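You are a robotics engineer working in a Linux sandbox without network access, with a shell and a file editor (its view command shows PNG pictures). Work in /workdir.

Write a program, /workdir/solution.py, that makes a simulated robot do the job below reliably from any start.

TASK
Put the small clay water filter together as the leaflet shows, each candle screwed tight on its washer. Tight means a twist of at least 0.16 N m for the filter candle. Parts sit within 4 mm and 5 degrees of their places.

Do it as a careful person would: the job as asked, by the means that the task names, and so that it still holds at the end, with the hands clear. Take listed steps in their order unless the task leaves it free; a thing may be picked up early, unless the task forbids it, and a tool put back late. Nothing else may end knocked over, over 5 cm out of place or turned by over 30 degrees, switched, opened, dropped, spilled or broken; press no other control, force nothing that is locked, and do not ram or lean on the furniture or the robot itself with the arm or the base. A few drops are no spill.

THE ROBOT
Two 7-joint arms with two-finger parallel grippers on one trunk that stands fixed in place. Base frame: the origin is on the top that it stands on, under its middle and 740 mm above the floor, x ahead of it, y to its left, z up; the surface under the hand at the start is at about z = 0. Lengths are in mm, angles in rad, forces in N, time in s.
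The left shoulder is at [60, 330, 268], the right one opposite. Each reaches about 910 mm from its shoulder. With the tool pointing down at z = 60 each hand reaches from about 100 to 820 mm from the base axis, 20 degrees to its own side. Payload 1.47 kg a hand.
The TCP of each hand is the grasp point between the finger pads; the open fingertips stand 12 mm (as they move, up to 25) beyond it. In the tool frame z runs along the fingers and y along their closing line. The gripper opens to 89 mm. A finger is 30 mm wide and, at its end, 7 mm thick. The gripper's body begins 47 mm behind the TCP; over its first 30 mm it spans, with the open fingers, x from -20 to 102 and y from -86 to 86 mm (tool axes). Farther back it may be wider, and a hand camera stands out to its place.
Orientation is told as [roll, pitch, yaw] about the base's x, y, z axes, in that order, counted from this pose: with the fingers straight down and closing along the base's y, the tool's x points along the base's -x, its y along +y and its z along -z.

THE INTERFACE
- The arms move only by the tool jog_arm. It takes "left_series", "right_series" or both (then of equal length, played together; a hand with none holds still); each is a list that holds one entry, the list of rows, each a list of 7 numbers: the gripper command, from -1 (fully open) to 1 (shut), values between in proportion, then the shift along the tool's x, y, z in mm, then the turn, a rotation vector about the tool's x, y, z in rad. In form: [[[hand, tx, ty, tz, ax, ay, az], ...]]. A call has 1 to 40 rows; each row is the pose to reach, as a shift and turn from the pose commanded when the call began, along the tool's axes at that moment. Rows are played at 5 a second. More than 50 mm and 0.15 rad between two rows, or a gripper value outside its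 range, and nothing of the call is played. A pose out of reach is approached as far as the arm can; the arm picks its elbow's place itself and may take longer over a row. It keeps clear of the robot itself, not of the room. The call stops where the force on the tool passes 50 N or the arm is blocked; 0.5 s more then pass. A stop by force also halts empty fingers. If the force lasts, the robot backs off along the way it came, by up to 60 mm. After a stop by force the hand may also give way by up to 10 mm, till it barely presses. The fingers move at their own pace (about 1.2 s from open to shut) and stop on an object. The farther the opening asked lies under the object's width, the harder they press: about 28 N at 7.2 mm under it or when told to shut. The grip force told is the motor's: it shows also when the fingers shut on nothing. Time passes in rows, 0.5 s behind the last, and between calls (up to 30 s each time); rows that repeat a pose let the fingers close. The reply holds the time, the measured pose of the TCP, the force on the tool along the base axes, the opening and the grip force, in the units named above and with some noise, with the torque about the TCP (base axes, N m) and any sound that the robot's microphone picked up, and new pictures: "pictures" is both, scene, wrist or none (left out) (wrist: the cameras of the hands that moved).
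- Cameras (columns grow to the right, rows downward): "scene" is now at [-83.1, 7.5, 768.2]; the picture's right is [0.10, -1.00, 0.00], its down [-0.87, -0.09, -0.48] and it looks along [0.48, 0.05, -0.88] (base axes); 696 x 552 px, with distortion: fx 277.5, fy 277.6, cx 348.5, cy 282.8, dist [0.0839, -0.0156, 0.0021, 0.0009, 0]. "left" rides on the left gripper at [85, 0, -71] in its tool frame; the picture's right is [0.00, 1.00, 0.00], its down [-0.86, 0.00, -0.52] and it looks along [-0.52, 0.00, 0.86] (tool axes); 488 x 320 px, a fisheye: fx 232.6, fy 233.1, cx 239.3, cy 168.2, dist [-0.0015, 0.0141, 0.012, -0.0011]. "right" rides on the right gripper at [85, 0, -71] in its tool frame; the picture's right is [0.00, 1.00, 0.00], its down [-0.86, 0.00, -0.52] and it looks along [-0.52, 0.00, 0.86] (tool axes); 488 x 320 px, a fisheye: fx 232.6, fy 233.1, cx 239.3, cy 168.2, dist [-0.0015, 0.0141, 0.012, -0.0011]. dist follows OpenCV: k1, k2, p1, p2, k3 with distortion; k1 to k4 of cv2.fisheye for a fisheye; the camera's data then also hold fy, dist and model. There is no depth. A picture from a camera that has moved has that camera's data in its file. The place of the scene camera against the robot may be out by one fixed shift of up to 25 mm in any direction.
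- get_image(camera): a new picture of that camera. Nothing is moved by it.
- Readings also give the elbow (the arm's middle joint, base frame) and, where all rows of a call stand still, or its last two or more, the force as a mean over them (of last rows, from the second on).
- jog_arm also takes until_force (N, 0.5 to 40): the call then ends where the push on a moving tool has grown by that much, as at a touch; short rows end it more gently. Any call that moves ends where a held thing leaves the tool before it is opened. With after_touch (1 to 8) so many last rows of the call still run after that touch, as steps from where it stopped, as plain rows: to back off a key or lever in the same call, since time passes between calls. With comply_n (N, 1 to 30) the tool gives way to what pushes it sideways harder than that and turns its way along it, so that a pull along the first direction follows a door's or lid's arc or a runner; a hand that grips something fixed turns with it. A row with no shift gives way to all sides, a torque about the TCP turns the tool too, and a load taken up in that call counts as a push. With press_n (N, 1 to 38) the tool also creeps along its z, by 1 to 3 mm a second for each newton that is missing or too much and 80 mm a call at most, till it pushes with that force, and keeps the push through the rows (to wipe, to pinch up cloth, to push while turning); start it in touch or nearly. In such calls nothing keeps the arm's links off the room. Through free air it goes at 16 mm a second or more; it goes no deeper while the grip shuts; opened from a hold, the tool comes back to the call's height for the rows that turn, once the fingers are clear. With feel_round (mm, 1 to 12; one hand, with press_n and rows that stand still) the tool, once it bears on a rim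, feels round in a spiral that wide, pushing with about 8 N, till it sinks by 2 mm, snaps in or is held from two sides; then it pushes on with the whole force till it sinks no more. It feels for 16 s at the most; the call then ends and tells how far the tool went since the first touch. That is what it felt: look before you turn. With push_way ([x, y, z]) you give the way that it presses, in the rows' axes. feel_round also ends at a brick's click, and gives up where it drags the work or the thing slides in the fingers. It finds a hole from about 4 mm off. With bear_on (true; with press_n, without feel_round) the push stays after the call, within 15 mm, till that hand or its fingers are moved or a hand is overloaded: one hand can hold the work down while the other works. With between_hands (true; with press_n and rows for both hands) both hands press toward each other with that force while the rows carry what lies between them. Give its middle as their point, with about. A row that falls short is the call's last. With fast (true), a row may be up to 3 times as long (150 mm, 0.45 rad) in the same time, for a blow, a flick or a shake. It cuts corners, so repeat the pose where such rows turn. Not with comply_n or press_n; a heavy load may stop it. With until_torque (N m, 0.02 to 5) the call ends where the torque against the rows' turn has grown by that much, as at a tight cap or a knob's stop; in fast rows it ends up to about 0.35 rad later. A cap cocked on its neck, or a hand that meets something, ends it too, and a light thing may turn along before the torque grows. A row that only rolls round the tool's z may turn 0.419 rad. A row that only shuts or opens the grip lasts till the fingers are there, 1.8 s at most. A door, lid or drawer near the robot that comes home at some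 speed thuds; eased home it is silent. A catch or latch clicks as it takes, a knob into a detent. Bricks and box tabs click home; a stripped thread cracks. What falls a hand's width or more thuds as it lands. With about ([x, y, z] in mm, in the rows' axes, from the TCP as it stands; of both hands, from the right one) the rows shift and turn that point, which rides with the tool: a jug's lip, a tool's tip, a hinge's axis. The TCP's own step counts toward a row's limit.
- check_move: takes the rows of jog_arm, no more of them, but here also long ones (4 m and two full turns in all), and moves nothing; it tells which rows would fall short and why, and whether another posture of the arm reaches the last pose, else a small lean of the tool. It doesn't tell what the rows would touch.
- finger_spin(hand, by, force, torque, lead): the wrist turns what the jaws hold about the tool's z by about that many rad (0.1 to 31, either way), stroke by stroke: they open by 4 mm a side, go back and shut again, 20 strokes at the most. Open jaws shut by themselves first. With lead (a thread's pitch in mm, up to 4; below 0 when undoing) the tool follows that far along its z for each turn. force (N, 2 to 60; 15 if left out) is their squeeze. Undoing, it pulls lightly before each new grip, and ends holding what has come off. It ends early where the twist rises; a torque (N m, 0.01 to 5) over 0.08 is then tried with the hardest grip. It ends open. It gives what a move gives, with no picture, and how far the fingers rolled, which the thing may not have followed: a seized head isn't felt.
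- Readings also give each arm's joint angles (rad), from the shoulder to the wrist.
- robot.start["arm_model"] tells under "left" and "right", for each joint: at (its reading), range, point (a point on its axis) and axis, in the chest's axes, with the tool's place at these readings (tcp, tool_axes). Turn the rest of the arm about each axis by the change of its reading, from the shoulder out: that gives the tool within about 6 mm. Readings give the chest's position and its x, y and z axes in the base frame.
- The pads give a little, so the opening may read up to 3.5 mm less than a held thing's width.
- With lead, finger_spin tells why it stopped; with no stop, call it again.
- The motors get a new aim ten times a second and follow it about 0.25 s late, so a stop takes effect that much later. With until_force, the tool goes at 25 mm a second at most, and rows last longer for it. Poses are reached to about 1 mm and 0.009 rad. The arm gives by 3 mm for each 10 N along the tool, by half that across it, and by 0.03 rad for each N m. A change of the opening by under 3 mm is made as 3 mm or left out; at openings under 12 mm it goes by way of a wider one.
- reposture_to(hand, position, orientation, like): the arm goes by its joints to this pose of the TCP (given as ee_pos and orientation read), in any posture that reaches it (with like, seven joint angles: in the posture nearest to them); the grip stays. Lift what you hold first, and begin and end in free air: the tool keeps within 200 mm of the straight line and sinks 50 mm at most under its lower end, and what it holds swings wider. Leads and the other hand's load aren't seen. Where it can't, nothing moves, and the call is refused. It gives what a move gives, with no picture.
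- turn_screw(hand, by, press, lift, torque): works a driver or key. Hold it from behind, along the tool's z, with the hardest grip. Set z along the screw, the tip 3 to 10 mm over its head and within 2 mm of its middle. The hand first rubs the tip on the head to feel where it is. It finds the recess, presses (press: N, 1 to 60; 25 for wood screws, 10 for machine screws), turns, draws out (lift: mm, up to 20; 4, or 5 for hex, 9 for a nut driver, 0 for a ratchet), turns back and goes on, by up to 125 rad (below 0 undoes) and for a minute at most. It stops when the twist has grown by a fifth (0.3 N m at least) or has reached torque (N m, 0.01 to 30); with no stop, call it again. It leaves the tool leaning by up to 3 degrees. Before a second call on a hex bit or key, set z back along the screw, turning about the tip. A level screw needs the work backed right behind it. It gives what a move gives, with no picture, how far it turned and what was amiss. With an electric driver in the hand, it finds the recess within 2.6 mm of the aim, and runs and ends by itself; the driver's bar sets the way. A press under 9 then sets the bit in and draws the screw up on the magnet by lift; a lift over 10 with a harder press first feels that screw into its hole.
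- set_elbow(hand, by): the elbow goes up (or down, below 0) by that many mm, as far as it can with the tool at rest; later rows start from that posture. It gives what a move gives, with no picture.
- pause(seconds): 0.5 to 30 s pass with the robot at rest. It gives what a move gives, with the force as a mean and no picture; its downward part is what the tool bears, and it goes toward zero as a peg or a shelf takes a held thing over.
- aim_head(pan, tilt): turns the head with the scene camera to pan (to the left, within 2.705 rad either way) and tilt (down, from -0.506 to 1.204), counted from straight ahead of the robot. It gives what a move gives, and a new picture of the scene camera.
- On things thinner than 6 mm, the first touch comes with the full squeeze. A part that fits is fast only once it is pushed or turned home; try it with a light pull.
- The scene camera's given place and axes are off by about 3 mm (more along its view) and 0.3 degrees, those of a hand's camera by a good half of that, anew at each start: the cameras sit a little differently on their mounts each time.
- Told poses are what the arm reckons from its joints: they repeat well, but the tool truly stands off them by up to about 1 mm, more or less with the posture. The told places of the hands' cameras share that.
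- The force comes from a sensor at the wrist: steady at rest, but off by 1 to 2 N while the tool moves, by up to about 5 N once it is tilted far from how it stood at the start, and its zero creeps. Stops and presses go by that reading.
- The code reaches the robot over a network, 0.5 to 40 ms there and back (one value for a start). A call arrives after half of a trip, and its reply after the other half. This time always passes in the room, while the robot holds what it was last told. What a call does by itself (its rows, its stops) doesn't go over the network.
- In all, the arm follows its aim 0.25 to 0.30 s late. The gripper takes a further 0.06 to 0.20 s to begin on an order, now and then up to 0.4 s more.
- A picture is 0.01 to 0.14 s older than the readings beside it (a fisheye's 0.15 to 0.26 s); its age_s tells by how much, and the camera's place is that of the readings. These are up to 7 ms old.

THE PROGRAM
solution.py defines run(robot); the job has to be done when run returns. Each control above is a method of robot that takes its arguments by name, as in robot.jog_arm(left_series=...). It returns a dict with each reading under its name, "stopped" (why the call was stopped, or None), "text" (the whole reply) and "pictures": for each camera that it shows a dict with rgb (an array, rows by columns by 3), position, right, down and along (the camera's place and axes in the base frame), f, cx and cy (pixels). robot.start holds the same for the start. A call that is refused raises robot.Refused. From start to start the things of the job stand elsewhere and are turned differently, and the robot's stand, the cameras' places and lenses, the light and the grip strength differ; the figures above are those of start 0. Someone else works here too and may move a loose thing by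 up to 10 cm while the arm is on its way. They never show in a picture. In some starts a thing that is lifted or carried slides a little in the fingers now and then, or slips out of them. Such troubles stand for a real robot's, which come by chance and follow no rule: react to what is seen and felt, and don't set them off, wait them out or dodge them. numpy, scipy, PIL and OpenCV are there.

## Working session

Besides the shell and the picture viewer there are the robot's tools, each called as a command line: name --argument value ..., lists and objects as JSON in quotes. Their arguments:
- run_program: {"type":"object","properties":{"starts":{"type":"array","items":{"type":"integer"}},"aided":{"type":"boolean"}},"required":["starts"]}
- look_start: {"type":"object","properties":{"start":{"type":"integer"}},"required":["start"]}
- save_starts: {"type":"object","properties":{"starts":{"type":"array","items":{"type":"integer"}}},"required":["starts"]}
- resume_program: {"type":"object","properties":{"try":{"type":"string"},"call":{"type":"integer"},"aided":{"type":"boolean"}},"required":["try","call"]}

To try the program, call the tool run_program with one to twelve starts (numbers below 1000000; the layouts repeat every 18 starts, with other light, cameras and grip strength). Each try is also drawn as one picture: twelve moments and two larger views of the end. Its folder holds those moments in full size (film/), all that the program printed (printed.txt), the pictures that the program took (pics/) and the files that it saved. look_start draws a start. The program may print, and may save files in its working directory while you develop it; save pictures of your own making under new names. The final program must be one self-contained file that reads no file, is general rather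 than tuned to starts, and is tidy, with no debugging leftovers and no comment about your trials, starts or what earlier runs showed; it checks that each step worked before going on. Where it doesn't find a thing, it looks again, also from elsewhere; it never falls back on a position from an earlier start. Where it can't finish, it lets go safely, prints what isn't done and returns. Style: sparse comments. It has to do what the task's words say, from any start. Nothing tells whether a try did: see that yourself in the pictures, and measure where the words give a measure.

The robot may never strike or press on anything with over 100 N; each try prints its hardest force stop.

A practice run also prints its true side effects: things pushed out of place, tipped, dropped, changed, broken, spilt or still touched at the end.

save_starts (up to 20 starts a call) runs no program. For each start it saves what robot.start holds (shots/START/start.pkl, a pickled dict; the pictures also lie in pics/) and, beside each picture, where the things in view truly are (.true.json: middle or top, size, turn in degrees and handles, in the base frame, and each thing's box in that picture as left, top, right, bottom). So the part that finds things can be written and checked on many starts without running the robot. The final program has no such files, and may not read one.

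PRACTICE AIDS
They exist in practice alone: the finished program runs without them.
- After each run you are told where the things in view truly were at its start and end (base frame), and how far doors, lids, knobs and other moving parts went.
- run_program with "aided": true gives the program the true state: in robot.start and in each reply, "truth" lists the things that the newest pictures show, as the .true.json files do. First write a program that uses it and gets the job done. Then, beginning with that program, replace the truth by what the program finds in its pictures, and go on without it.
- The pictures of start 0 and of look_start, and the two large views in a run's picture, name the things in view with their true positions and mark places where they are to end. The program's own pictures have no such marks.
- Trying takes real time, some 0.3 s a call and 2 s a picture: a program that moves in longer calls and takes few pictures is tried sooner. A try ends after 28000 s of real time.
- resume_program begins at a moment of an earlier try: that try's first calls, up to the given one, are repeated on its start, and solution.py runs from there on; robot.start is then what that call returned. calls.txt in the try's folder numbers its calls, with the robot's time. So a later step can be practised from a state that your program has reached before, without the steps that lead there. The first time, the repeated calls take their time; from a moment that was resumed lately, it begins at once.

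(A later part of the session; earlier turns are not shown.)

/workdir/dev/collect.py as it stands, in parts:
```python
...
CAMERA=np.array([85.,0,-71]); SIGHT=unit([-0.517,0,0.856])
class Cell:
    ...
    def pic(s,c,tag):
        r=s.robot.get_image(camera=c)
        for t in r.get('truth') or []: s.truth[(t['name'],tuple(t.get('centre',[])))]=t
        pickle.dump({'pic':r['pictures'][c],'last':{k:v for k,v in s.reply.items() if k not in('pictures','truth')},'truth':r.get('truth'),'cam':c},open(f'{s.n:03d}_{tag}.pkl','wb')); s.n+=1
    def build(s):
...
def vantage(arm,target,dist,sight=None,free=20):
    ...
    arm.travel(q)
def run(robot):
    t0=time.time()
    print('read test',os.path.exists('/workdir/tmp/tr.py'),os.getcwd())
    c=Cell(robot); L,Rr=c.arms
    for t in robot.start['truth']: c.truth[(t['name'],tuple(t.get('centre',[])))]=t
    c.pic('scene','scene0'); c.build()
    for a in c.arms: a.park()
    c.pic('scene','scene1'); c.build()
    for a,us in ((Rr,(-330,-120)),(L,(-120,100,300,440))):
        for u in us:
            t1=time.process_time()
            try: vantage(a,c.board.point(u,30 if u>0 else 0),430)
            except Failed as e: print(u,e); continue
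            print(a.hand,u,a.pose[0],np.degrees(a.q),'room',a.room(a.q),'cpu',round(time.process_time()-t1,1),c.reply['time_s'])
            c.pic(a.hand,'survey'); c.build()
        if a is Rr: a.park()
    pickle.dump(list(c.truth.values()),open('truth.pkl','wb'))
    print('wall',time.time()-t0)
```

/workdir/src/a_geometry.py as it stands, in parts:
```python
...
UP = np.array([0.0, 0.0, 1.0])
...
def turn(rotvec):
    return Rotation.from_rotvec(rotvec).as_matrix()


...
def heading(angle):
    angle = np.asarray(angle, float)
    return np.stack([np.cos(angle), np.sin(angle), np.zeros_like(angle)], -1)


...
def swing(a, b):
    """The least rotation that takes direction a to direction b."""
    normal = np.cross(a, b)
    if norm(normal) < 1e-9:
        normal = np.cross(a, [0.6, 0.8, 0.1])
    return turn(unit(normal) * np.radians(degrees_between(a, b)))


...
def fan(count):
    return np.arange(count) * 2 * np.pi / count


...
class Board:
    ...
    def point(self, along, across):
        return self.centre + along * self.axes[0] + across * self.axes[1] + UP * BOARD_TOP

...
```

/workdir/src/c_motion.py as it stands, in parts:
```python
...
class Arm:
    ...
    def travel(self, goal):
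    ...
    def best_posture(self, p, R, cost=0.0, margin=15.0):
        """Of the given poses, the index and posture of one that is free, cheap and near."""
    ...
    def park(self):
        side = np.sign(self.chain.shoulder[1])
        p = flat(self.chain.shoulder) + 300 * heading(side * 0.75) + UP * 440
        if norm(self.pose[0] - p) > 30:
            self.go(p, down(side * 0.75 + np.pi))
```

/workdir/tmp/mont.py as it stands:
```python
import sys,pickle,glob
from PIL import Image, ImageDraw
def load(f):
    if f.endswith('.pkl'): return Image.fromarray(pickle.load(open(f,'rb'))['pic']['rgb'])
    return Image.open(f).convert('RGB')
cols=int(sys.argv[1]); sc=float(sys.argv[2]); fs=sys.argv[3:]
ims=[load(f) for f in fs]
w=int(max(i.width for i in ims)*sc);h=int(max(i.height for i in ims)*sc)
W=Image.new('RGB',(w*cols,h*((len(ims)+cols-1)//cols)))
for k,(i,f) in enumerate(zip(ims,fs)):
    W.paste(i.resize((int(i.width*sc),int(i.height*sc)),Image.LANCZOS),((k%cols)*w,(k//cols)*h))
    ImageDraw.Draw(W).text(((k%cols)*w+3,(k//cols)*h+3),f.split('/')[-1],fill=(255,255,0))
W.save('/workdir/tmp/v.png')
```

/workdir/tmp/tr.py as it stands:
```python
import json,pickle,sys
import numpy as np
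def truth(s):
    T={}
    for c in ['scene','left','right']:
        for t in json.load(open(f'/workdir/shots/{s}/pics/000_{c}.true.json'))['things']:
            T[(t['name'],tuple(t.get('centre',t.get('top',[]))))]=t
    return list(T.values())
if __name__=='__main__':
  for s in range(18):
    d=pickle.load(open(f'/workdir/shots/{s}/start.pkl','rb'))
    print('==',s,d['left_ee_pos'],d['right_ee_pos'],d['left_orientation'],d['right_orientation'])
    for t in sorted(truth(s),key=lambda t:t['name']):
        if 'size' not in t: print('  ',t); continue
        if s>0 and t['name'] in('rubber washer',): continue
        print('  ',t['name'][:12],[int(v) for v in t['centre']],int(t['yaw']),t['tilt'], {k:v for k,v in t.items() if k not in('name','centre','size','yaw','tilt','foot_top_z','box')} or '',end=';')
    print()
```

View /workdir/tmp/v.png

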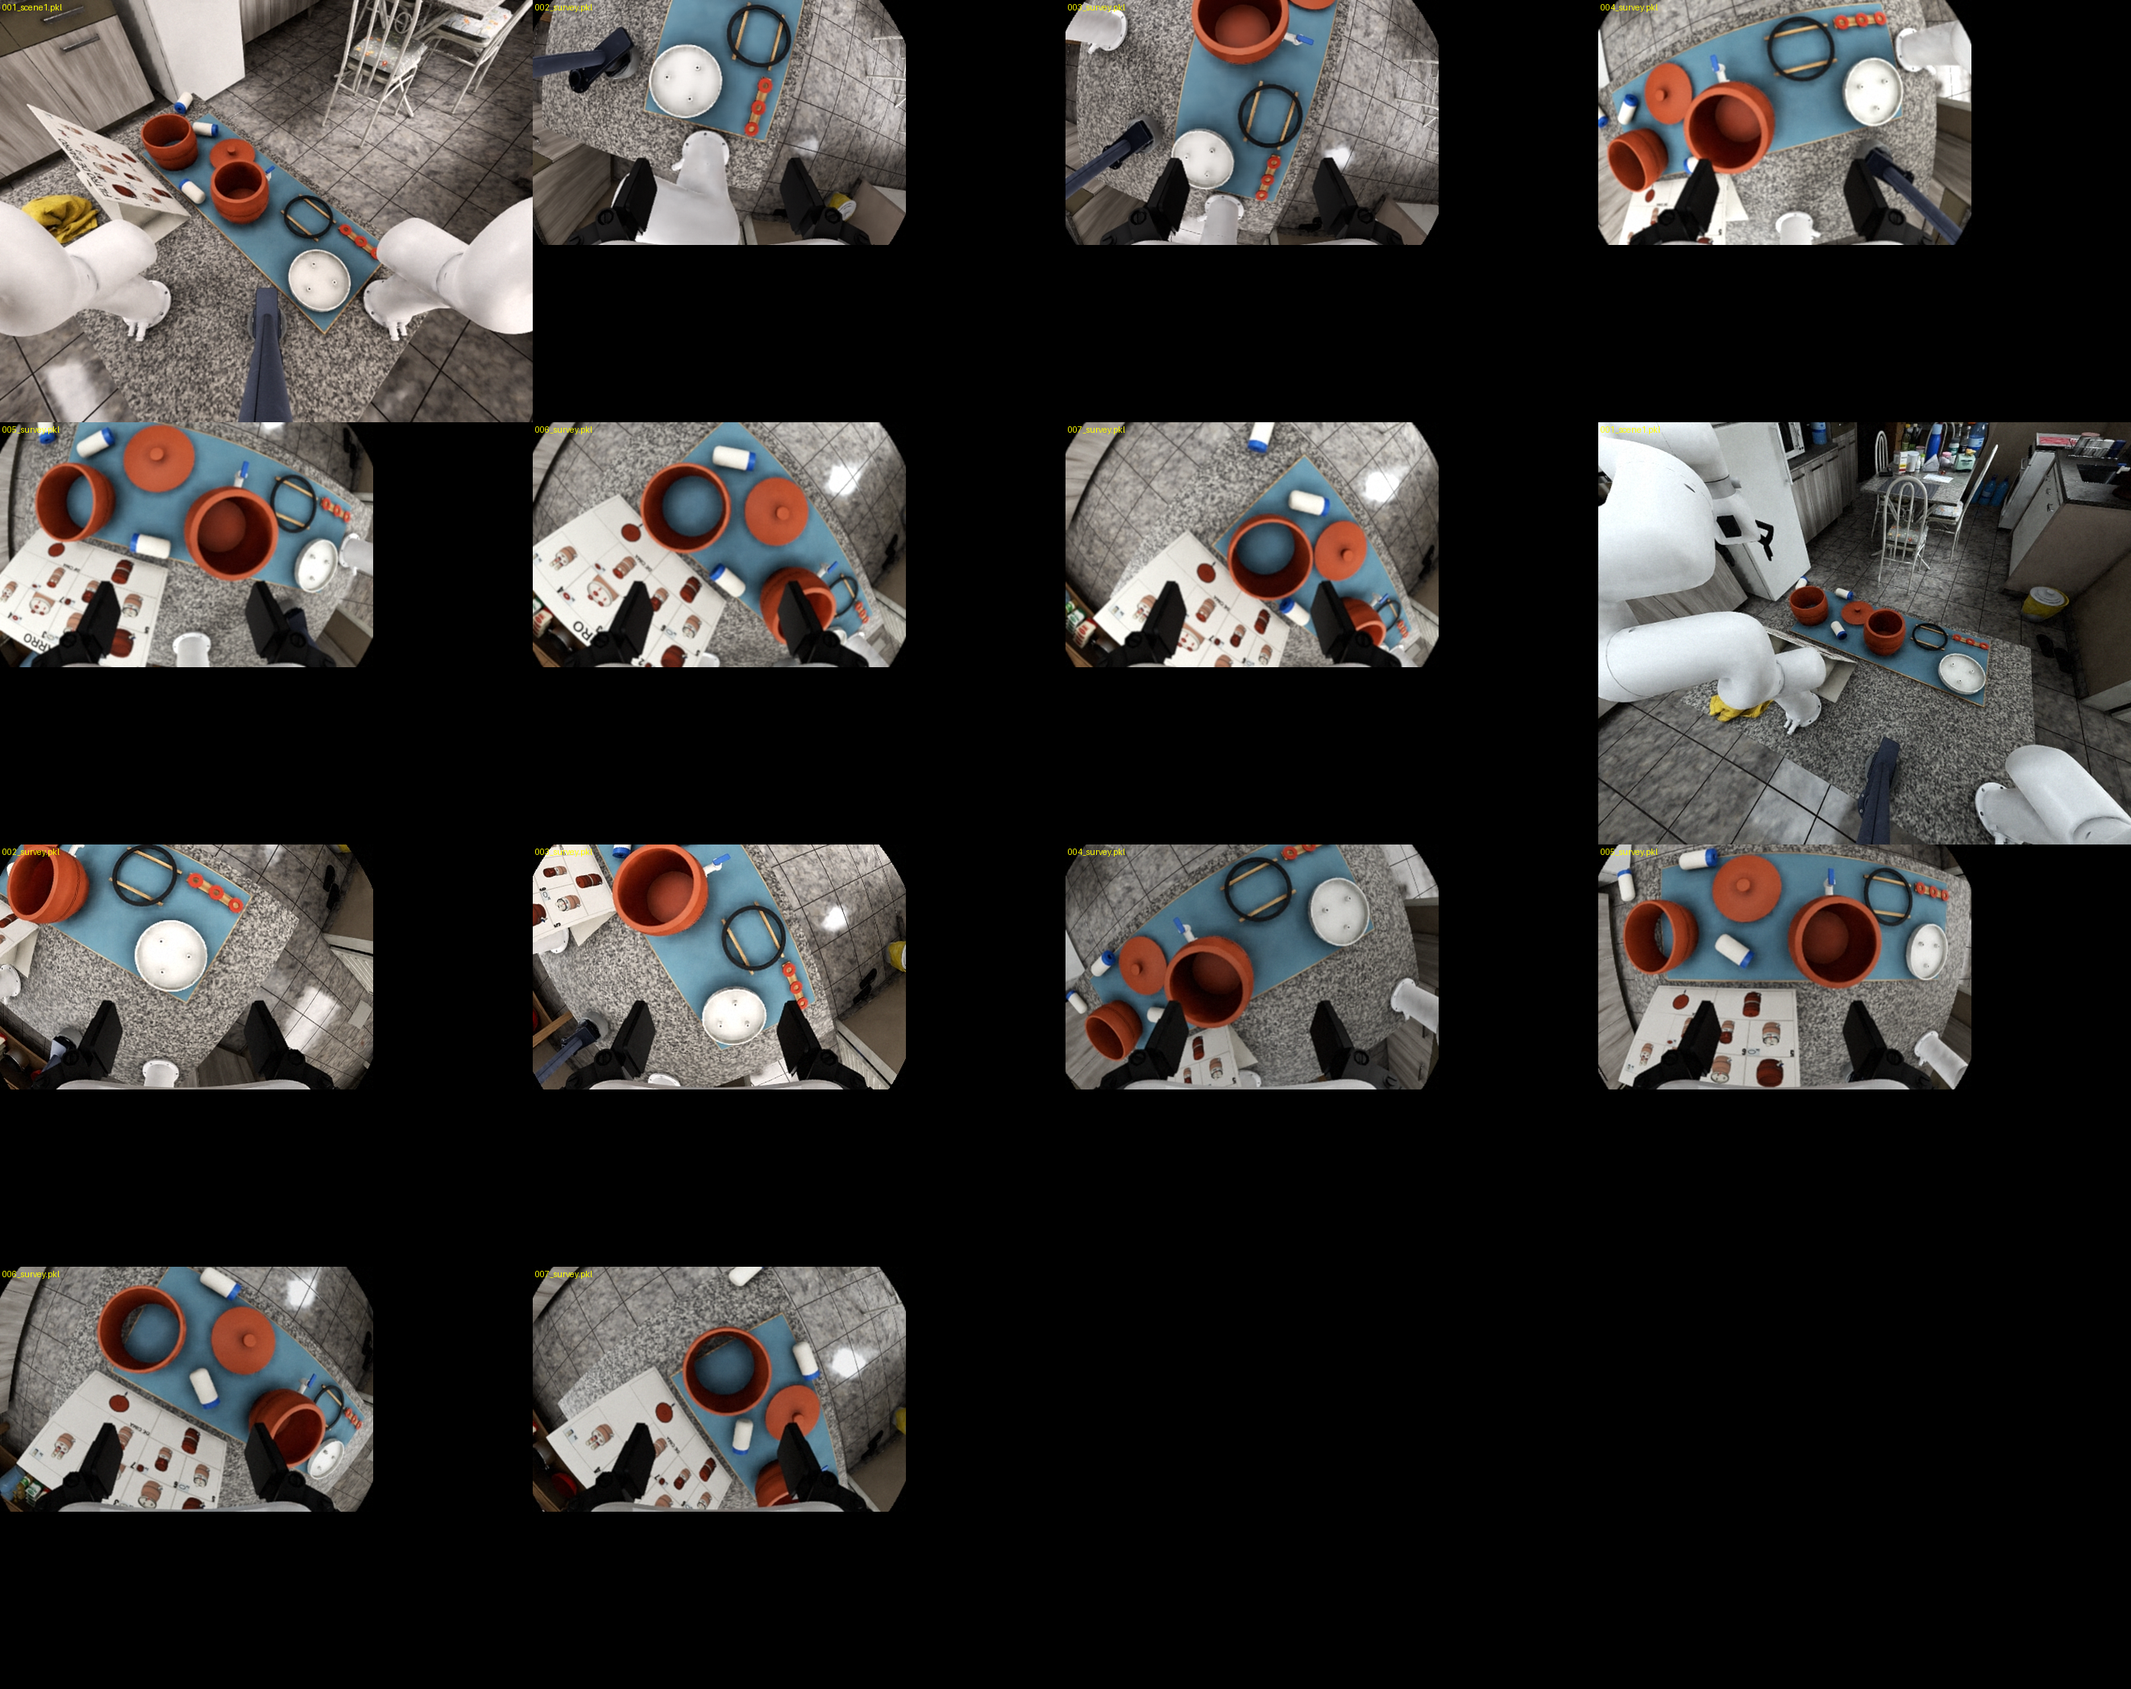

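```bash
cd /workdir; python3 - <<'E'
s=open('dev/collect.py').read()
s=s[:s.index('def run(robot):')]+'''def run(robot):
    c=Cell(robot); L,Rr=c.arms
    for t in robot.start['truth']: c.truth[(t['name'],tuple(t.get('centre',[])))]=t
    c.pic('scene','scene0'); c.build()
    for a in c.arms: a.park()
    c.pic('scene','scene1'); c.build()
    for a,us in ((Rr,(-330,-110)),(L,(-110,110,330,540))):
        for u in us:
            try: vantage(a,c.board.point(u,0),430)
            except Failed as e: print(u,e); continue
            c.pic(a.hand,'survey'); c.build()
        if a is Rr: a.park()
    pickle.dump(list(c.truth.values()),open('truth.pkl','wb'))
    if CLOSE:
        for k in ('upper pot','lid','candle','lower pot','plate','ring','washer'):
            a=L if k in('upper pot','lid','candle','lower pot') else Rr
            if k=='plate': L.park()
            th=[t for t in c.things if t.kind==k][-1]
            for az,el in ((0,0),(0,40),(90,45),(180,50),(270,45),(45,70),(225,70),(135,70),(315,70)):
                sight=heading(np.radians(az))*np.sin(np.radians(el))-UP*np.cos(np.radians(el))
                P=[];Rs=[]
                for spin in fan(12):
                  for dist in (th.radius*1.6+130,th.radius*1.6+190):
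                    R=swing(turn([0,.15,0])@SIGHT,sight); R=turn(sight*spin)@R
                    P.append(th.middle-sight*dist-R@CAMERA);Rs.append(R)
                try: a.travel(a.best_posture(np.array(P),np.array(Rs),np.tile([0,1.],12)+2*(1+np.array(Rs)[:,2,2]),25)[1])
                except Failed as e: print(k,az,el,e); continue
                c.pic(a.hand,k.replace(' ','_'))
'''
open('dev/collect.py','w').write(s)
E
cat src/a_geometry.py src/c_motion.py dev/collect.py > solution.py; echo "CLOSE=True" >> solution.py
```

```text
(no output)
```

run_program --starts '[26]' --aided true

```text
start 26: the program ran to its end; ended at 200 s after 141 calls; force stops 0; side effects: none; picture: runs/014_start26/film.png
truly, at the start (base frame, mm): candle plate middle [435.0, -170.0, 27.0], turned 90.0 degrees; rubber washer middle [620.0, -242.0, 21.0], turned 90.0 degrees; rubber washer middle [620.0, -186.0, 21.0], turned 90.0 degrees; rubber washer middle [620.0, -130.0, 21.0], turned 90.0 degrees; sealing ring middle [575.0, -15.0, 23.0], turned 90.0 degrees; upper clay pot middle [435.0, 510.0, 71.0], turned 90.0 degrees; clay lid middle [575.0, 355.0, 35.0], turned 90.0 degrees; filter candle middle [595.0, 536.0, 34.0], turned 41.0 degrees; filter candle middle [580.0, 721.0, 22.0], turned -40.0 degrees; filter candle middle [307.0, 167.0, 22.0], turned -11.0 degrees; lower clay pot middle [486.0, 170.0, 85.0], turned 90.0 degrees; filter leaflet middle [230.0, 460.0, 133.0], turned 90.0 degrees; filter board middle [505.0, 170.0, 10.0], turned 90.0 degrees
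truly, at the end (base frame, mm): candle plate middle [435.0, -170.0, 27.0], turned 90.0 degrees; rubber washer middle [620.0, -242.0, 21.0], turned 90.0 degrees; rubber washer middle [620.0, -186.0, 21.0], turned 90.0 degrees; rubber washer middle [620.0, -130.0, 21.0], turned 90.0 degrees; sealing ring middle [575.0, -15.0, 23.0], turned 90.0 degrees; upper clay pot middle [435.0, 510.0, 71.0], turned 90.0 degrees; clay lid middle [575.0, 355.0, 35.0], turned 90.0 degrees; filter candle middle [594.0, 535.0, 34.0], turned 41.0 degrees; filter candle middle [580.0, 721.0, 22.0], turned -40.0 degrees; filter candle middle [307.0, 167.0, 22.0], turned -11.0 degrees; filter board middle [505.0, 170.0, 10.0], turned 90.0 degrees; lower clay pot middle [486.0, 170.0, 85.0], turned 90.0 degrees; filter leaflet middle [238.0, 461.0, 133.0], turned 92.0 degrees
upper pot 45 70 the left arm has no free posture there
upper pot 225 70 the left arm has no free posture there
lid 180 50 the left arm has no free posture there
lid 45 70 the left arm has no free posture there
lid 225 70 the left arm has no free posture there
lid 135 70 the left arm has no free posture there
lid 315 70 the left arm has no free posture there
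candle 180 50 the left arm has no free posture there
candle 225 70 the left arm has no free posture there
candle 135 70 the left arm has no free posture there
candle 315 70 the left arm has no free posture there
lower pot 135 70 the left arm has no free posture there
lower pot 315 70 the left arm has no free posture there
plate 225 70 the right arm has no free posture there
ring 180 50 the right arm has no free posture there
ring 270 45 the right arm has no free posture there
ring 225 70 the right arm has no free posture there
ring 315 70 the right arm has no free posture there
washer 180 50 the right arm has no free posture there
washer 225 70 the right arm has no free posture there
```

```bash
cd /workdir; sed -i 's/^CLOSE=True/CLOSE=False/' solution.py; python3 tmp/mont.py 7 0.58 $(ls runs/014_start26/0*.pkl | tail -n +9)
```

```text
(no output)
```

View /workdir/tmp/v.png

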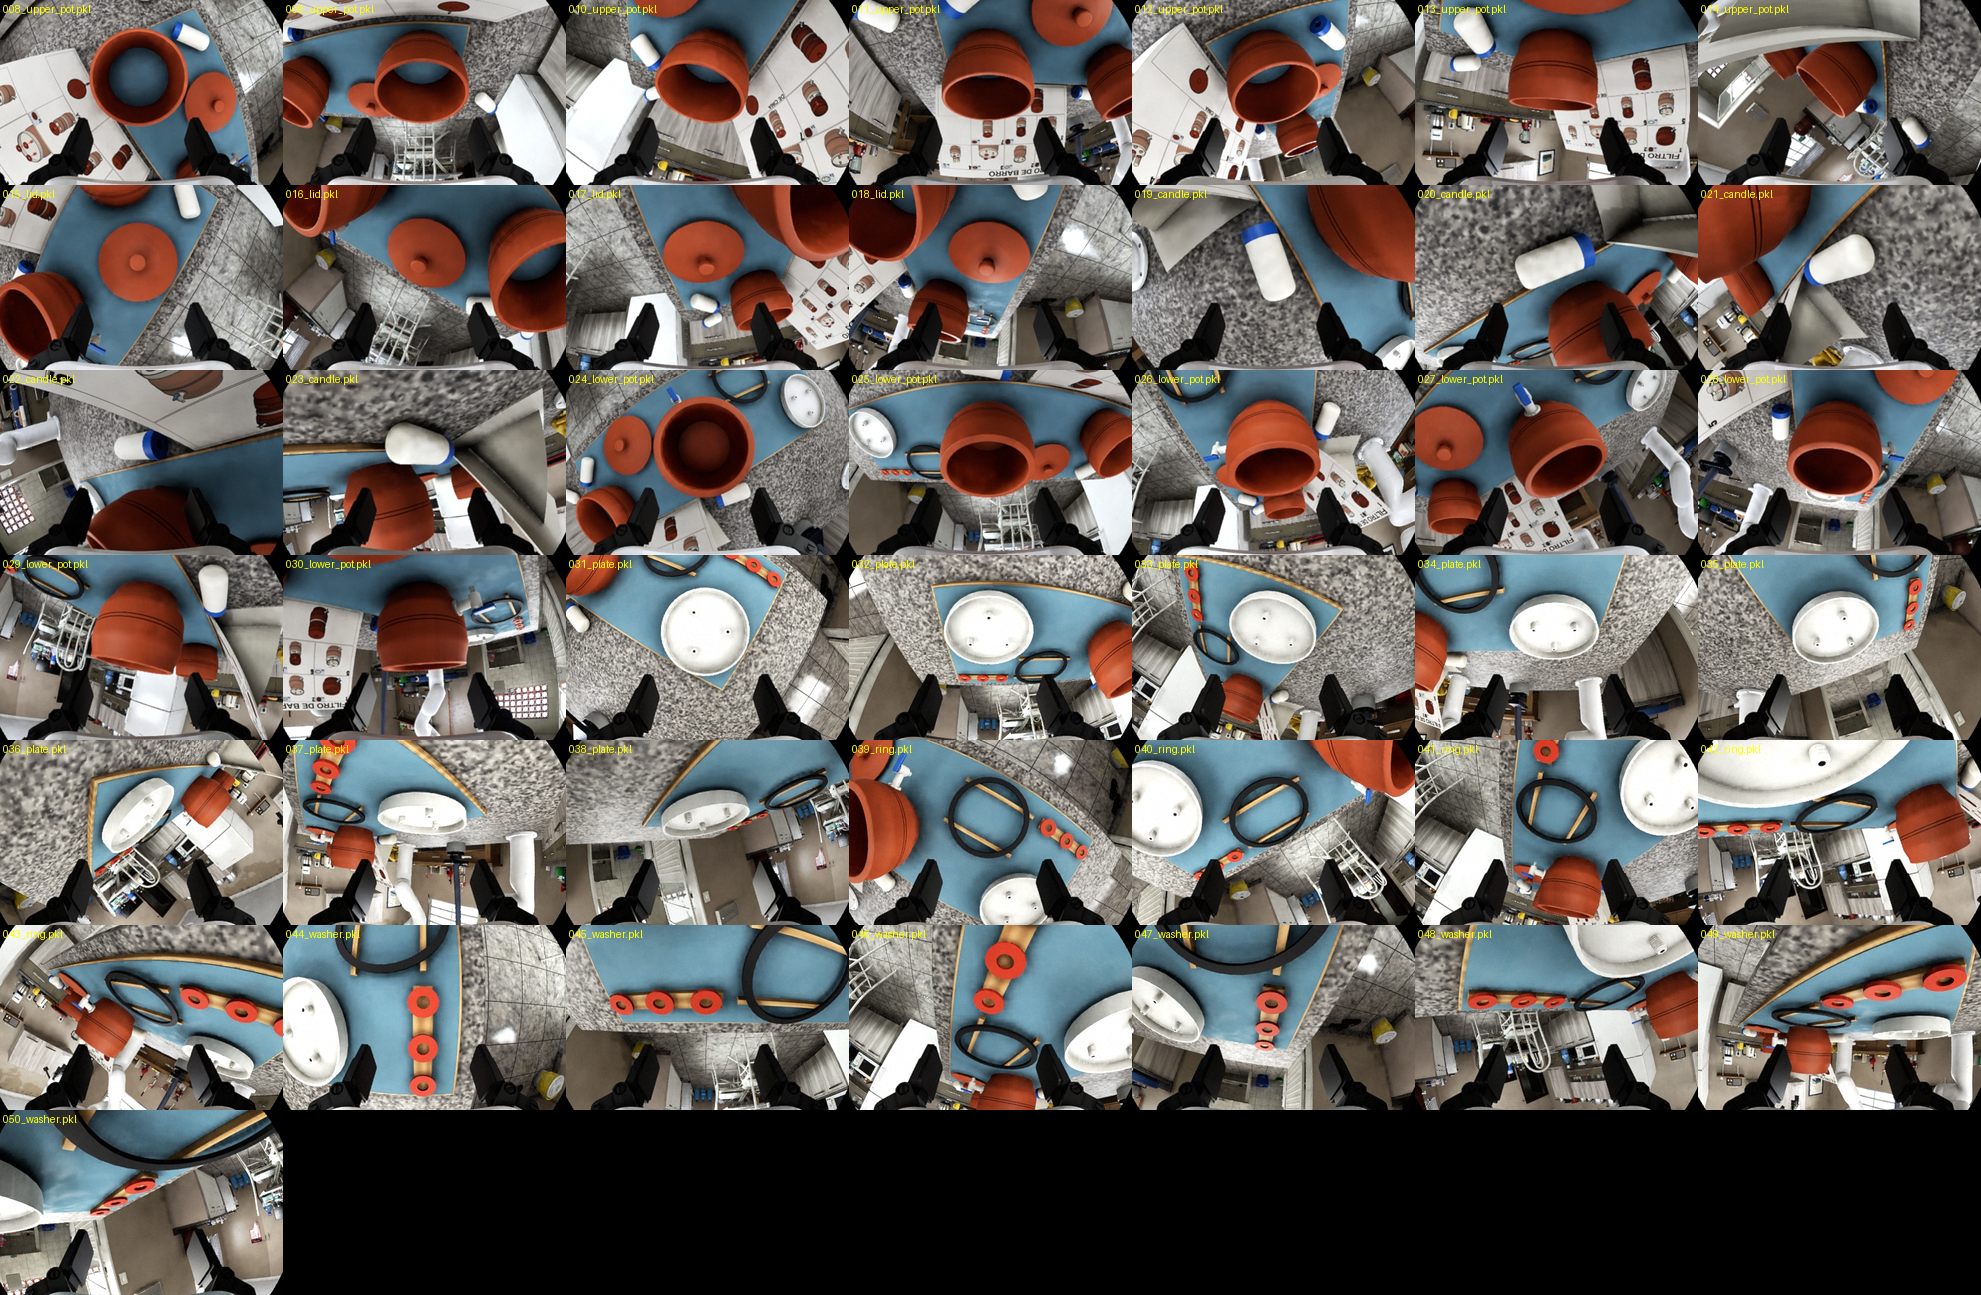

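run_program --starts '[18,19,20,21,24,25,28,29,31,35]' --aided true

```text
start 18: the program ran to its end; ended at 25 s after 22 calls; force stops 0; side effects: none; picture: runs/015_start18/film.png
truly, at the start (base frame, mm): candle plate middle [117.0, -145.0, 27.0], turned 45.0 degrees; rubber washer middle [197.0, -327.0, 21.0], turned 45.0 degrees; rubber washer middle [236.0, -287.0, 21.0], turned 45.0 degrees; rubber washer middle [276.0, -247.0, 21.0], turned 45.0 degrees; sealing ring middle [325.0, -134.0, 23.0], turned 45.0 degrees; upper clay pot middle [598.0, 336.0, 71.0], turned 45.0 degrees; clay lid middle [587.0, 127.0, 35.0], turned 45.0 degrees; filter candle middle [771.0, 226.0, 34.0], turned 167.0 degrees; filter candle middle [714.0, 191.0, 58.0], turned 45.0 degrees; filter candle middle [434.0, 264.0, 34.0], turned 45.0 degrees; lower clay pot middle [393.0, 59.0, 85.0], turned 45.0 degrees; filter board middle [407.0, 46.0, 10.0], turned 45.0 degrees; filter leaflet middle [435.0, 484.0, 133.0], turned 44.0 degrees
truly, at the end (base frame, mm): candle plate middle [117.0, -145.0, 27.0], turned 45.0 degrees; rubber washer middle [197.0, -327.0, 21.0], turned 45.0 degrees; rubber washer middle [236.0, -287.0, 21.0], turned 45.0 degrees; rubber washer middle [276.0, -247.0, 21.0], turned 45.0 degrees; sealing ring middle [325.0, -134.0, 23.0], turned 45.0 degrees; upper clay pot middle [598.0, 336.0, 71.0], turned 45.0 degrees; clay lid middle [587.0, 127.0, 35.0], turned 45.0 degrees; filter candle middle [771.0, 226.0, 34.0], turned 167.0 degrees; filter candle middle [714.0, 191.0, 58.0], turned 45.0 degrees; filter candle middle [434.0, 264.0, 34.0], turned 45.0 degrees; filter leaflet middle [435.0, 484.0, 133.0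], turned 44.0 degrees

start 19: the program crashed; ended at 9 s after 6 calls; force stops 0; side effects: none; picture: runs/015_start19/film.png
truly, at the start (base frame, mm): candle plate middle [117.0, -145.0, 27.0], turned 45.0 degrees; rubber washer middle [197.0, -327.0, 21.0], turned 45.0 degrees; rubber washer middle [236.0, -287.0, 21.0], turned 45.0 degrees; rubber washer middle [276.0, -247.0, 21.0], turned 45.0 degrees; sealing ring middle [325.0, -134.0, 23.0], turned 45.0 degrees; upper clay pot middle [598.0, 336.0, 71.0], turned 45.0 degrees; clay lid middle [587.0, 127.0, 35.0], turned 45.0 degrees; filter candle middle [740.0, 291.0, 34.0], turned -76.0 degrees; filter candle middle [835.0, 286.0, 22.0], turned 50.0 degrees; filter candle middle [240.0, 22.0, 34.0], turned -107.0 degrees; filter leaflet middle [421.0, 469.0, 133.0], turned 45.0 degrees; yellow t-shirt middle [324.0, 660.0, 32.0], its own corners (two of the hem, then the upper outer ends) [[383.0, 607.0, 1.0], [326.0, 653.0, 1.0], [358.0, 765.0, 1.0], [308.0, 567.0, 1.0]], the middle of its top edge [280.0, 736.0, 5.0], 20% lying open
truly, at the end (base frame, mm): candle plate middle [117.0, -145.0, 27.0], turned 45.0 degrees; rubber washer middle [197.0, -327.0, 21.0], turned 45.0 degrees; rubber washer middle [236.0, -287.0, 21.0], turned 45.0 degrees; rubber washer middle [276.0, -247.0, 21.0], turned 45.0 degrees; sealing ring middle [325.0, -134.0, 23.0], turned 45.0 degrees; upper clay pot middle [598.0, 336.0, 71.0], turned 45.0 degrees; clay lid middle [587.0, 127.0, 35.0], turned 45.0 degrees; filter candle middle [740.0, 291.0, 34.0], turned -76.0 degrees; filter candle middle [835.0, 286.0, 22.0], turned 50.0 degrees; filter candle middle [240.0, 22.0, 34.0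], turned -107.0 degrees; filter leaflet middle [421.0, 469.0, 133.0], turned 45.0 degrees; yellow t-shirt middle [324.0, 660.0, 32.0], its own corners (two of the hem, then the upper outer ends) [[383.0, 607.0, 1.0], [326.0, 653.0, 1.0], [358.0, 765.0, 1.0], [308.0, 567.0, 1.0]], the middle of its top edge [280.0, 736.0, 5.0], 20% lying open
Traceback (most recent call last):
  File "solution.py", line 524, in run
    try: vantage(a,c.board.point(u,0),430)
                   ^^^^^^^^^^^^^
AttributeError: 'NoneType' object has no attribute 'point'

start 20: the program ran to its end; ended at 25 s after 21 calls; force stops 0; side effects: none; picture: runs/015_start20/film.png
truly, at the start (base frame, mm): candle plate middle [435.0, -170.0, 27.0], turned 90.0 degrees; rubber washer middle [620.0, -242.0, 21.0], turned 90.0 degrees; rubber washer middle [620.0, -186.0, 21.0], turned 90.0 degrees; rubber washer middle [620.0, -130.0, 21.0], turned 90.0 degrees; sealing ring middle [575.0, -15.0, 23.0], turned 90.0 degrees; upper clay pot middle [485.0, 578.0, 71.0], turned -95.0 degrees; clay lid middle [575.0, 355.0, 35.0], turned 90.0 degrees; filter candle middle [615.0, 570.0, 58.0], turned 90.0 degrees; filter candle middle [653.0, 654.0, 27.0], turned 166.0 degrees; filter candle middle [273.0, 212.0, 23.0], turned 160.0 degrees; lower clay pot middle [486.0, 170.0, 85.0], turned 90.0 degrees; filter board middle [505.0, 170.0, 10.0], turned 90.0 degrees; filter leaflet middle [230.0, 460.0, 133.0], turned 90.0 degrees
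truly, at the end (base frame, mm): candle plate middle [435.0, -170.0, 27.0], turned 90.0 degrees; rubber washer middle [620.0, -242.0, 21.0], turned 90.0 degrees; rubber washer middle [620.0, -186.0, 21.0], turned 90.0 degrees; rubber washer middle [620.0, -130.0, 21.0], turned 90.0 degrees; sealing ring middle [575.0, -15.0, 23.0], turned 90.0 degrees; upper clay pot middle [485.0, 578.0, 71.0], turned -95.0 degrees; clay lid middle [575.0, 355.0, 35.0], turned 90.0 degrees; filter candle middle [615.0, 570.0, 58.0], turned 90.0 degrees; filter candle middle [653.0, 654.0, 27.0], turned 166.0 degrees; filter candle middle [273.0, 212.0, 23.0], turned 160.0 degrees; filter leaflet middle [230.0, 460.0, 133.0], turned 90.0 degrees

start 21: the program ran to its end; ended at 27 s after 23 calls; force stops 0; side effects: none; picture: runs/015_start21/film.png
truly, at the start (base frame, mm): candle plate middle [117.0, -145.0, 27.0], turned 45.0 degrees; rubber washer middle [197.0, -327.0, 21.0], turned 45.0 degrees; rubber washer middle [236.0, -287.0, 21.0], turned 45.0 degrees; rubber washer middle [276.0, -247.0, 21.0], turned 45.0 degrees; sealing ring middle [325.0, -134.0, 23.0], turned 45.0 degrees; upper clay pot middle [598.0, 336.0, 71.0], turned 45.0 degrees; clay lid middle [587.0, 127.0, 35.0], turned 45.0 degrees; filter candle middle [748.0, 309.0, 34.0], turned -122.0 degrees; filter candle middle [707.0, 207.0, 34.0], turned 69.0 degrees; filter candle middle [480.0, 203.0, 34.0], turned -36.0 degrees; lower clay pot middle [393.0, 59.0, 85.0], turned 45.0 degrees; filter board middle [407.0, 46.0, 10.0], turned 45.0 degrees; filter leaflet middle [414.0, 448.0, 133.0], turned 44.0 degrees
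truly, at the end (base frame, mm): candle plate middle [117.0, -145.0, 27.0], turned 45.0 degrees; rubber washer middle [197.0, -327.0, 21.0], turned 45.0 degrees; rubber washer middle [236.0, -287.0, 21.0], turned 45.0 degrees; rubber washer middle [276.0, -247.0, 21.0], turned 45.0 degrees; sealing ring middle [325.0, -134.0, 23.0], turned 45.0 degrees; upper clay pot middle [598.0, 336.0, 71.0], turned 45.0 degrees; clay lid middle [587.0, 127.0, 35.0], turned 45.0 degrees; filter candle middle [748.0, 309.0, 34.0], turned -122.0 degrees; filter candle middle [707.0, 207.0, 34.0], turned 69.0 degrees; filter candle middle [480.0, 203.0, 34.0], turned -36.0 degrees; filter leaflet middle [414.0, 448.0, 133.0], turned 44.0 degrees

start 24: the program ran to its end; ended at 26 s after 21 calls; force stops 0; side effects: none; picture: runs/015_start24/film.png
truly, at the start (base frame, mm): candle plate middle [117.0, -145.0, 27.0], turned 45.0 degrees; rubber washer middle [197.0, -327.0, 21.0], turned 45.0 degrees; rubber washer middle [236.0, -287.0, 21.0], turned 45.0 degrees; rubber washer middle [276.0, -247.0, 21.0], turned 45.0 degrees; sealing ring middle [325.0, -134.0, 23.0], turned 45.0 degrees; upper clay pot middle [728.0, 390.0, 68.0], turned -132.0 degrees; clay lid middle [587.0, 127.0, 35.0], turned 45.0 degrees; filter candle middle [687.0, 220.0, 34.0], turned 144.0 degrees; filter candle middle [740.0, 171.0, 34.0], turned -47.0 degrees; filter candle middle [201.0, 61.0, 34.0], turned 173.0 degrees; lower clay pot middle [393.0, 59.0, 85.0], turned 45.0 degrees; filter board middle [407.0, 46.0, 10.0], turned 45.0 degrees; filter leaflet middle [417.0, 445.0, 133.0], turned 45.0 degrees
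truly, at the end (base frame, mm): candle plate middle [117.0, -145.0, 27.0], turned 45.0 degrees; rubber washer middle [197.0, -327.0, 21.0], turned 45.0 degrees; rubber washer middle [236.0, -287.0, 21.0], turned 45.0 degrees; rubber washer middle [276.0, -247.0, 21.0], turned 45.0 degrees; sealing ring middle [325.0, -134.0, 23.0], turned 45.0 degrees; upper clay pot middle [728.0, 390.0, 68.0], turned -132.0 degrees; clay lid middle [587.0, 127.0, 35.0], turned 45.0 degrees; filter candle middle [687.0, 220.0, 34.0], turned 144.0 degrees; filter candle middle [740.0, 171.0, 34.0], turned -47.0 degrees; filter candle middle [201.0, 61.0, 34.0], turned 173.0 degrees; filter leaflet middle [417.0, 445.0, 133.0], turned 45.0 degrees

start 25: the program crashed; ended at 9 s after 6 calls; force stops 0; side effects: none; picture: runs/015_start25/film.png
truly, at the start (base frame, mm): candle plate middle [117.0, -145.0, 27.0], turned 45.0 degrees; rubber washer middle [197.0, -327.0, 21.0], turned 45.0 degrees; rubber washer middle [236.0, -287.0, 21.0], turned 45.0 degrees; rubber washer middle [276.0, -247.0, 21.0], turned 45.0 degrees; sealing ring middle [325.0, -134.0, 23.0], turned 45.0 degrees; upper clay pot middle [677.0, 377.0, 71.0], turned -138.0 degrees; clay lid middle [587.0, 127.0, 35.0], turned 45.0 degrees; filter candle middle [832.0, 305.0, 22.0], turned -89.0 degrees; filter candle middle [732.0, 202.0, 34.0], turned -132.0 degrees; filter candle middle [505.0, 246.0, 34.0], turned 27.0 degrees; filter leaflet middle [411.0, 445.0, 133.0], turned 45.0 degrees; yellow t-shirt middle [324.0, 660.0, 32.0], its own corners (two of the hem, then the upper outer ends) [[383.0, 607.0, 1.0], [326.0, 653.0, 1.0], [358.0, 765.0, 1.0], [308.0, 567.0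, 1.0]], the middle of its top edge [280.0, 736.0, 5.0], 20% lying open
truly, at the end (base frame, mm): candle plate middle [117.0, -145.0, 27.0], turned 45.0 degrees; rubber washer middle [197.0, -327.0, 21.0], turned 45.0 degrees; rubber washer middle [236.0, -287.0, 21.0], turned 45.0 degrees; rubber washer middle [276.0, -247.0, 21.0], turned 45.0 degrees; sealing ring middle [325.0, -134.0, 23.0], turned 45.0 degrees; upper clay pot middle [677.0, 377.0, 71.0], turned -138.0 degrees; clay lid middle [587.0, 127.0, 35.0], turned 45.0 degrees; filter candle middle [832.0, 305.0, 22.0], turned -89.0 degrees; filter candle middle [732.0, 202.0, 34.0], turned -132.0 degrees; filter candle middle [505.0, 246.0, 34.0], turned 27.0 degrees; filter leaflet middle [411.0, 445.0, 133.0], turned 45.0 degrees; yellow t-shirt middle [324.0, 660.0, 32.0], its own corners (two of the hem, then the upper outer ends) [[383.0, 607.0, 1.0], [326.0, 653.0, 1.0], [358.0, 765.0, 1.0], [308.0, 567.0, 1.0]], the middle of its top edge [280.0, 736.0, 5.0], 20% lying open
Traceback (most recent call last):
  File "solution.py", line 524, in run
    try: vantage(a,c.board.point(u,0),430)
                   ^^^^^^^^^^^^^
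AttributeError: 'NoneType' object has no attribute 'point'

start 28: the program ran to its end; ended at 26 s after 21 calls; force stops 0; side effects: none; picture: runs/015_start28/film.png
truly, at the start (base frame, mm): candle plate middle [375.0, -174.0, 27.0], turned 70.0 degrees; rubber washer middle [620.0, -242.0, 21.0], turned 90.0 degrees; rubber washer middle [620.0, -186.0, 21.0], turned 90.0 degrees; rubber washer middle [620.0, -130.0, 21.0], turned 90.0 degrees; sealing ring middle [575.0, -15.0, 23.0], turned 90.0 degrees; upper clay pot middle [435.0, 510.0, 71.0], turned 90.0 degrees; clay lid middle [575.0, 355.0, 35.0], turned 90.0 degrees; filter candle middle [648.0, 518.0, 34.0], turned -129.0 degrees; filter candle middle [557.0, 650.0, 27.0], turned 9.0 degrees; filter candle middle [432.0, 329.0, 34.0], turned 23.0 degrees; lower clay pot middle [486.0, 170.0, 85.0], turned 90.0 degrees; filter leaflet middle [222.0, 481.0, 133.0], turned 91.0 degrees; filter board middle [505.0, 170.0, 10.0], turned 90.0 degrees
truly, at the end (base frame, mm): candle plate middle [375.0, -174.0, 27.0], turned 70.0 degrees; rubber washer middle [620.0, -242.0, 21.0], turned 90.0 degrees; rubber washer middle [620.0, -186.0, 21.0], turned 90.0 degrees; rubber washer middle [620.0, -130.0, 21.0], turned 90.0 degrees; sealing ring middle [575.0, -15.0, 23.0], turned 90.0 degrees; upper clay pot middle [435.0, 510.0, 71.0], turned 90.0 degrees; clay lid middle [575.0, 355.0, 35.0], turned 90.0 degrees; filter candle middle [648.0, 518.0, 34.0], turned -129.0 degrees; filter candle middle [557.0, 650.0, 27.0], turned 9.0 degrees; filter candle middle [432.0, 329.0, 34.0], turned 23.0 degrees; filter leaflet middle [222.0, 481.0, 133.0], turned 91.0 degrees

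start 29: the program ran to its end; ended at 28 s after 23 calls; force stops 0; side effects: none; picture: runs/015_start29/film.png
truly, at the start (base frame, mm): candle plate middle [117.0, -145.0, 27.0], turned 45.0 degrees; rubber washer middle [197.0, -327.0, 21.0], turned 45.0 degrees; rubber washer middle [236.0, -287.0, 21.0], turned 45.0 degrees; rubber washer middle [276.0, -247.0, 21.0], turned 45.0 degrees; sealing ring middle [325.0, -134.0, 23.0], turned 45.0 degrees; upper clay pot middle [598.0, 336.0, 71.0], turned 45.0 degrees; clay lid middle [587.0, 127.0, 35.0], turned 45.0 degrees; filter candle middle [818.0, 237.0, 34.0], turned -85.0 degrees; filter candle middle [766.0, 359.0, 22.0], turned 31.0 degrees; filter candle middle [431.0, 226.0, 34.0], turned -146.0 degrees; lower clay pot middle [393.0, 59.0, 85.0], turned 45.0 degrees; filter board middle [407.0, 46.0, 10.0], turned 45.0 degrees; filter leaflet middle [413.0, 446.0, 133.0], turned 44.0 degrees
truly, at the end (base frame, mm): candle plate middle [117.0, -145.0, 27.0], turned 45.0 degrees; rubber washer middle [197.0, -327.0, 21.0], turned 45.0 degrees; rubber washer middle [236.0, -287.0, 21.0], turned 45.0 degrees; rubber washer middle [276.0, -247.0, 21.0], turned 45.0 degrees; sealing ring middle [325.0, -134.0, 23.0], turned 45.0 degrees; upper clay pot middle [598.0, 336.0, 71.0], turned 45.0 degrees; clay lid middle [587.0, 127.0, 35.0], turned 45.0 degrees; filter candle middle [818.0, 237.0, 34.0], turned -85.0 degrees; filter candle middle [766.0, 359.0, 22.0], turned 31.0 degrees; filter candle middle [431.0, 226.0, 34.0], turned -146.0 degrees; filter leaflet middle [413.0, 446.0, 133.0], turned 44.0 degrees

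start 31: the program ran to its end; ended at 26 s after 22 calls; force stops 0; side effects: none; picture: runs/015_start31/film.png
truly, at the start (base frame, mm): candle plate middle [435.0, -170.0, 27.0], turned 90.0 degrees; rubber washer middle [620.0, -242.0, 21.0], turned 90.0 degrees; rubber washer middle [620.0, -186.0, 21.0], turned 90.0 degrees; rubber washer middle [620.0, -130.0, 21.0], turned 90.0 degrees; sealing ring middle [575.0, -15.0, 23.0], turned 90.0 degrees; upper clay pot middle [435.0, 510.0, 71.0], turned 90.0 degrees; clay lid middle [575.0, 355.0, 35.0], turned 90.0 degrees; filter candle middle [596.0, 601.0, 34.0], turned -53.0 degrees; filter candle middle [529.0, 637.0, 28.0], turned 176.0 degrees; filter candle middle [411.0, 304.0, 34.0], turned 14.0 degrees; lower clay pot middle [486.0, 170.0, 85.0], turned 90.0 degrees; filter leaflet middle [224.0, 455.0, 133.0], turned 89.0 degrees; filter board middle [505.0, 170.0, 10.0], turned 90.0 degrees
truly, at the end (base frame, mm): candle plate middle [435.0, -170.0, 27.0], turned 90.0 degrees; rubber washer middle [620.0, -242.0, 21.0], turned 90.0 degrees; rubber washer middle [620.0, -186.0, 21.0], turned 90.0 degrees; rubber washer middle [620.0, -130.0, 21.0], turned 90.0 degrees; sealing ring middle [575.0, -15.0, 23.0], turned 90.0 degrees; upper clay pot middle [435.0, 510.0, 71.0], turned 90.0 degrees; clay lid middle [575.0, 355.0, 35.0], turned 90.0 degrees; filter candle middle [596.0, 601.0, 34.0], turned -53.0 degrees; filter candle middle [529.0, 637.0, 28.0], turned 176.0 degrees; filter candle middle [411.0, 304.0, 34.0], turned 14.0 degrees; filter leaflet middle [225.0, 455.0, 133.0], turned 89.0 degrees

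start 35: the program ran to its end; ended at 26 s after 21 calls; force stops 0; side effects: none; picture: runs/015_start35/film.png
truly, at the start (base frame, mm): candle plate middle [435.0, -170.0, 27.0], turned 90.0 degrees; rubber washer middle [620.0, -242.0, 21.0], turned 90.0 degrees; rubber washer middle [620.0, -186.0, 21.0], turned 90.0 degrees; rubber washer middle [620.0, -130.0, 21.0], turned 90.0 degrees; sealing ring middle [575.0, -15.0, 23.0], turned 90.0 degrees; upper clay pot middle [435.0, 510.0, 71.0], turned 90.0 degrees; clay lid middle [575.0, 355.0, 35.0], turned 90.0 degrees; filter candle middle [640.0, 565.0, 34.0], turned -136.0 degrees; filter candle middle [567.0, 608.0, 34.0], turned -49.0 degrees; filter candle middle [411.0, 314.0, 34.0], turned -31.0 degrees; lower clay pot middle [486.0, 170.0, 85.0], turned 90.0 degrees; filter leaflet middle [221.0, 441.0, 133.0], turned 91.0 degrees; filter board middle [505.0, 170.0, 10.0], turned 90.0 degrees
truly, at the end (base frame, mm): candle plate middle [435.0, -170.0, 27.0], turned 90.0 degrees; rubber washer middle [620.0, -242.0, 21.0], turned 90.0 degrees; rubber washer middle [620.0, -186.0, 21.0], turned 90.0 degrees; rubber washer middle [620.0, -130.0, 21.0], turned 90.0 degrees; sealing ring middle [575.0, -15.0, 23.0], turned 90.0 degrees; upper clay pot middle [435.0, 510.0, 71.0], turned 90.0 degrees; clay lid middle [575.0, 355.0, 35.0], turned 90.0 degrees; filter candle middle [640.0, 565.0, 34.0], turned -136.0 degrees; filter candle middle [567.0, 608.0, 34.0], turned -49.0 degrees; filter candle middle [411.0, 314.0, 34.0], turned -31.0 degrees; filter leaflet middle [221.0, 441.0, 133.0], turned 91.0 degrees
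```

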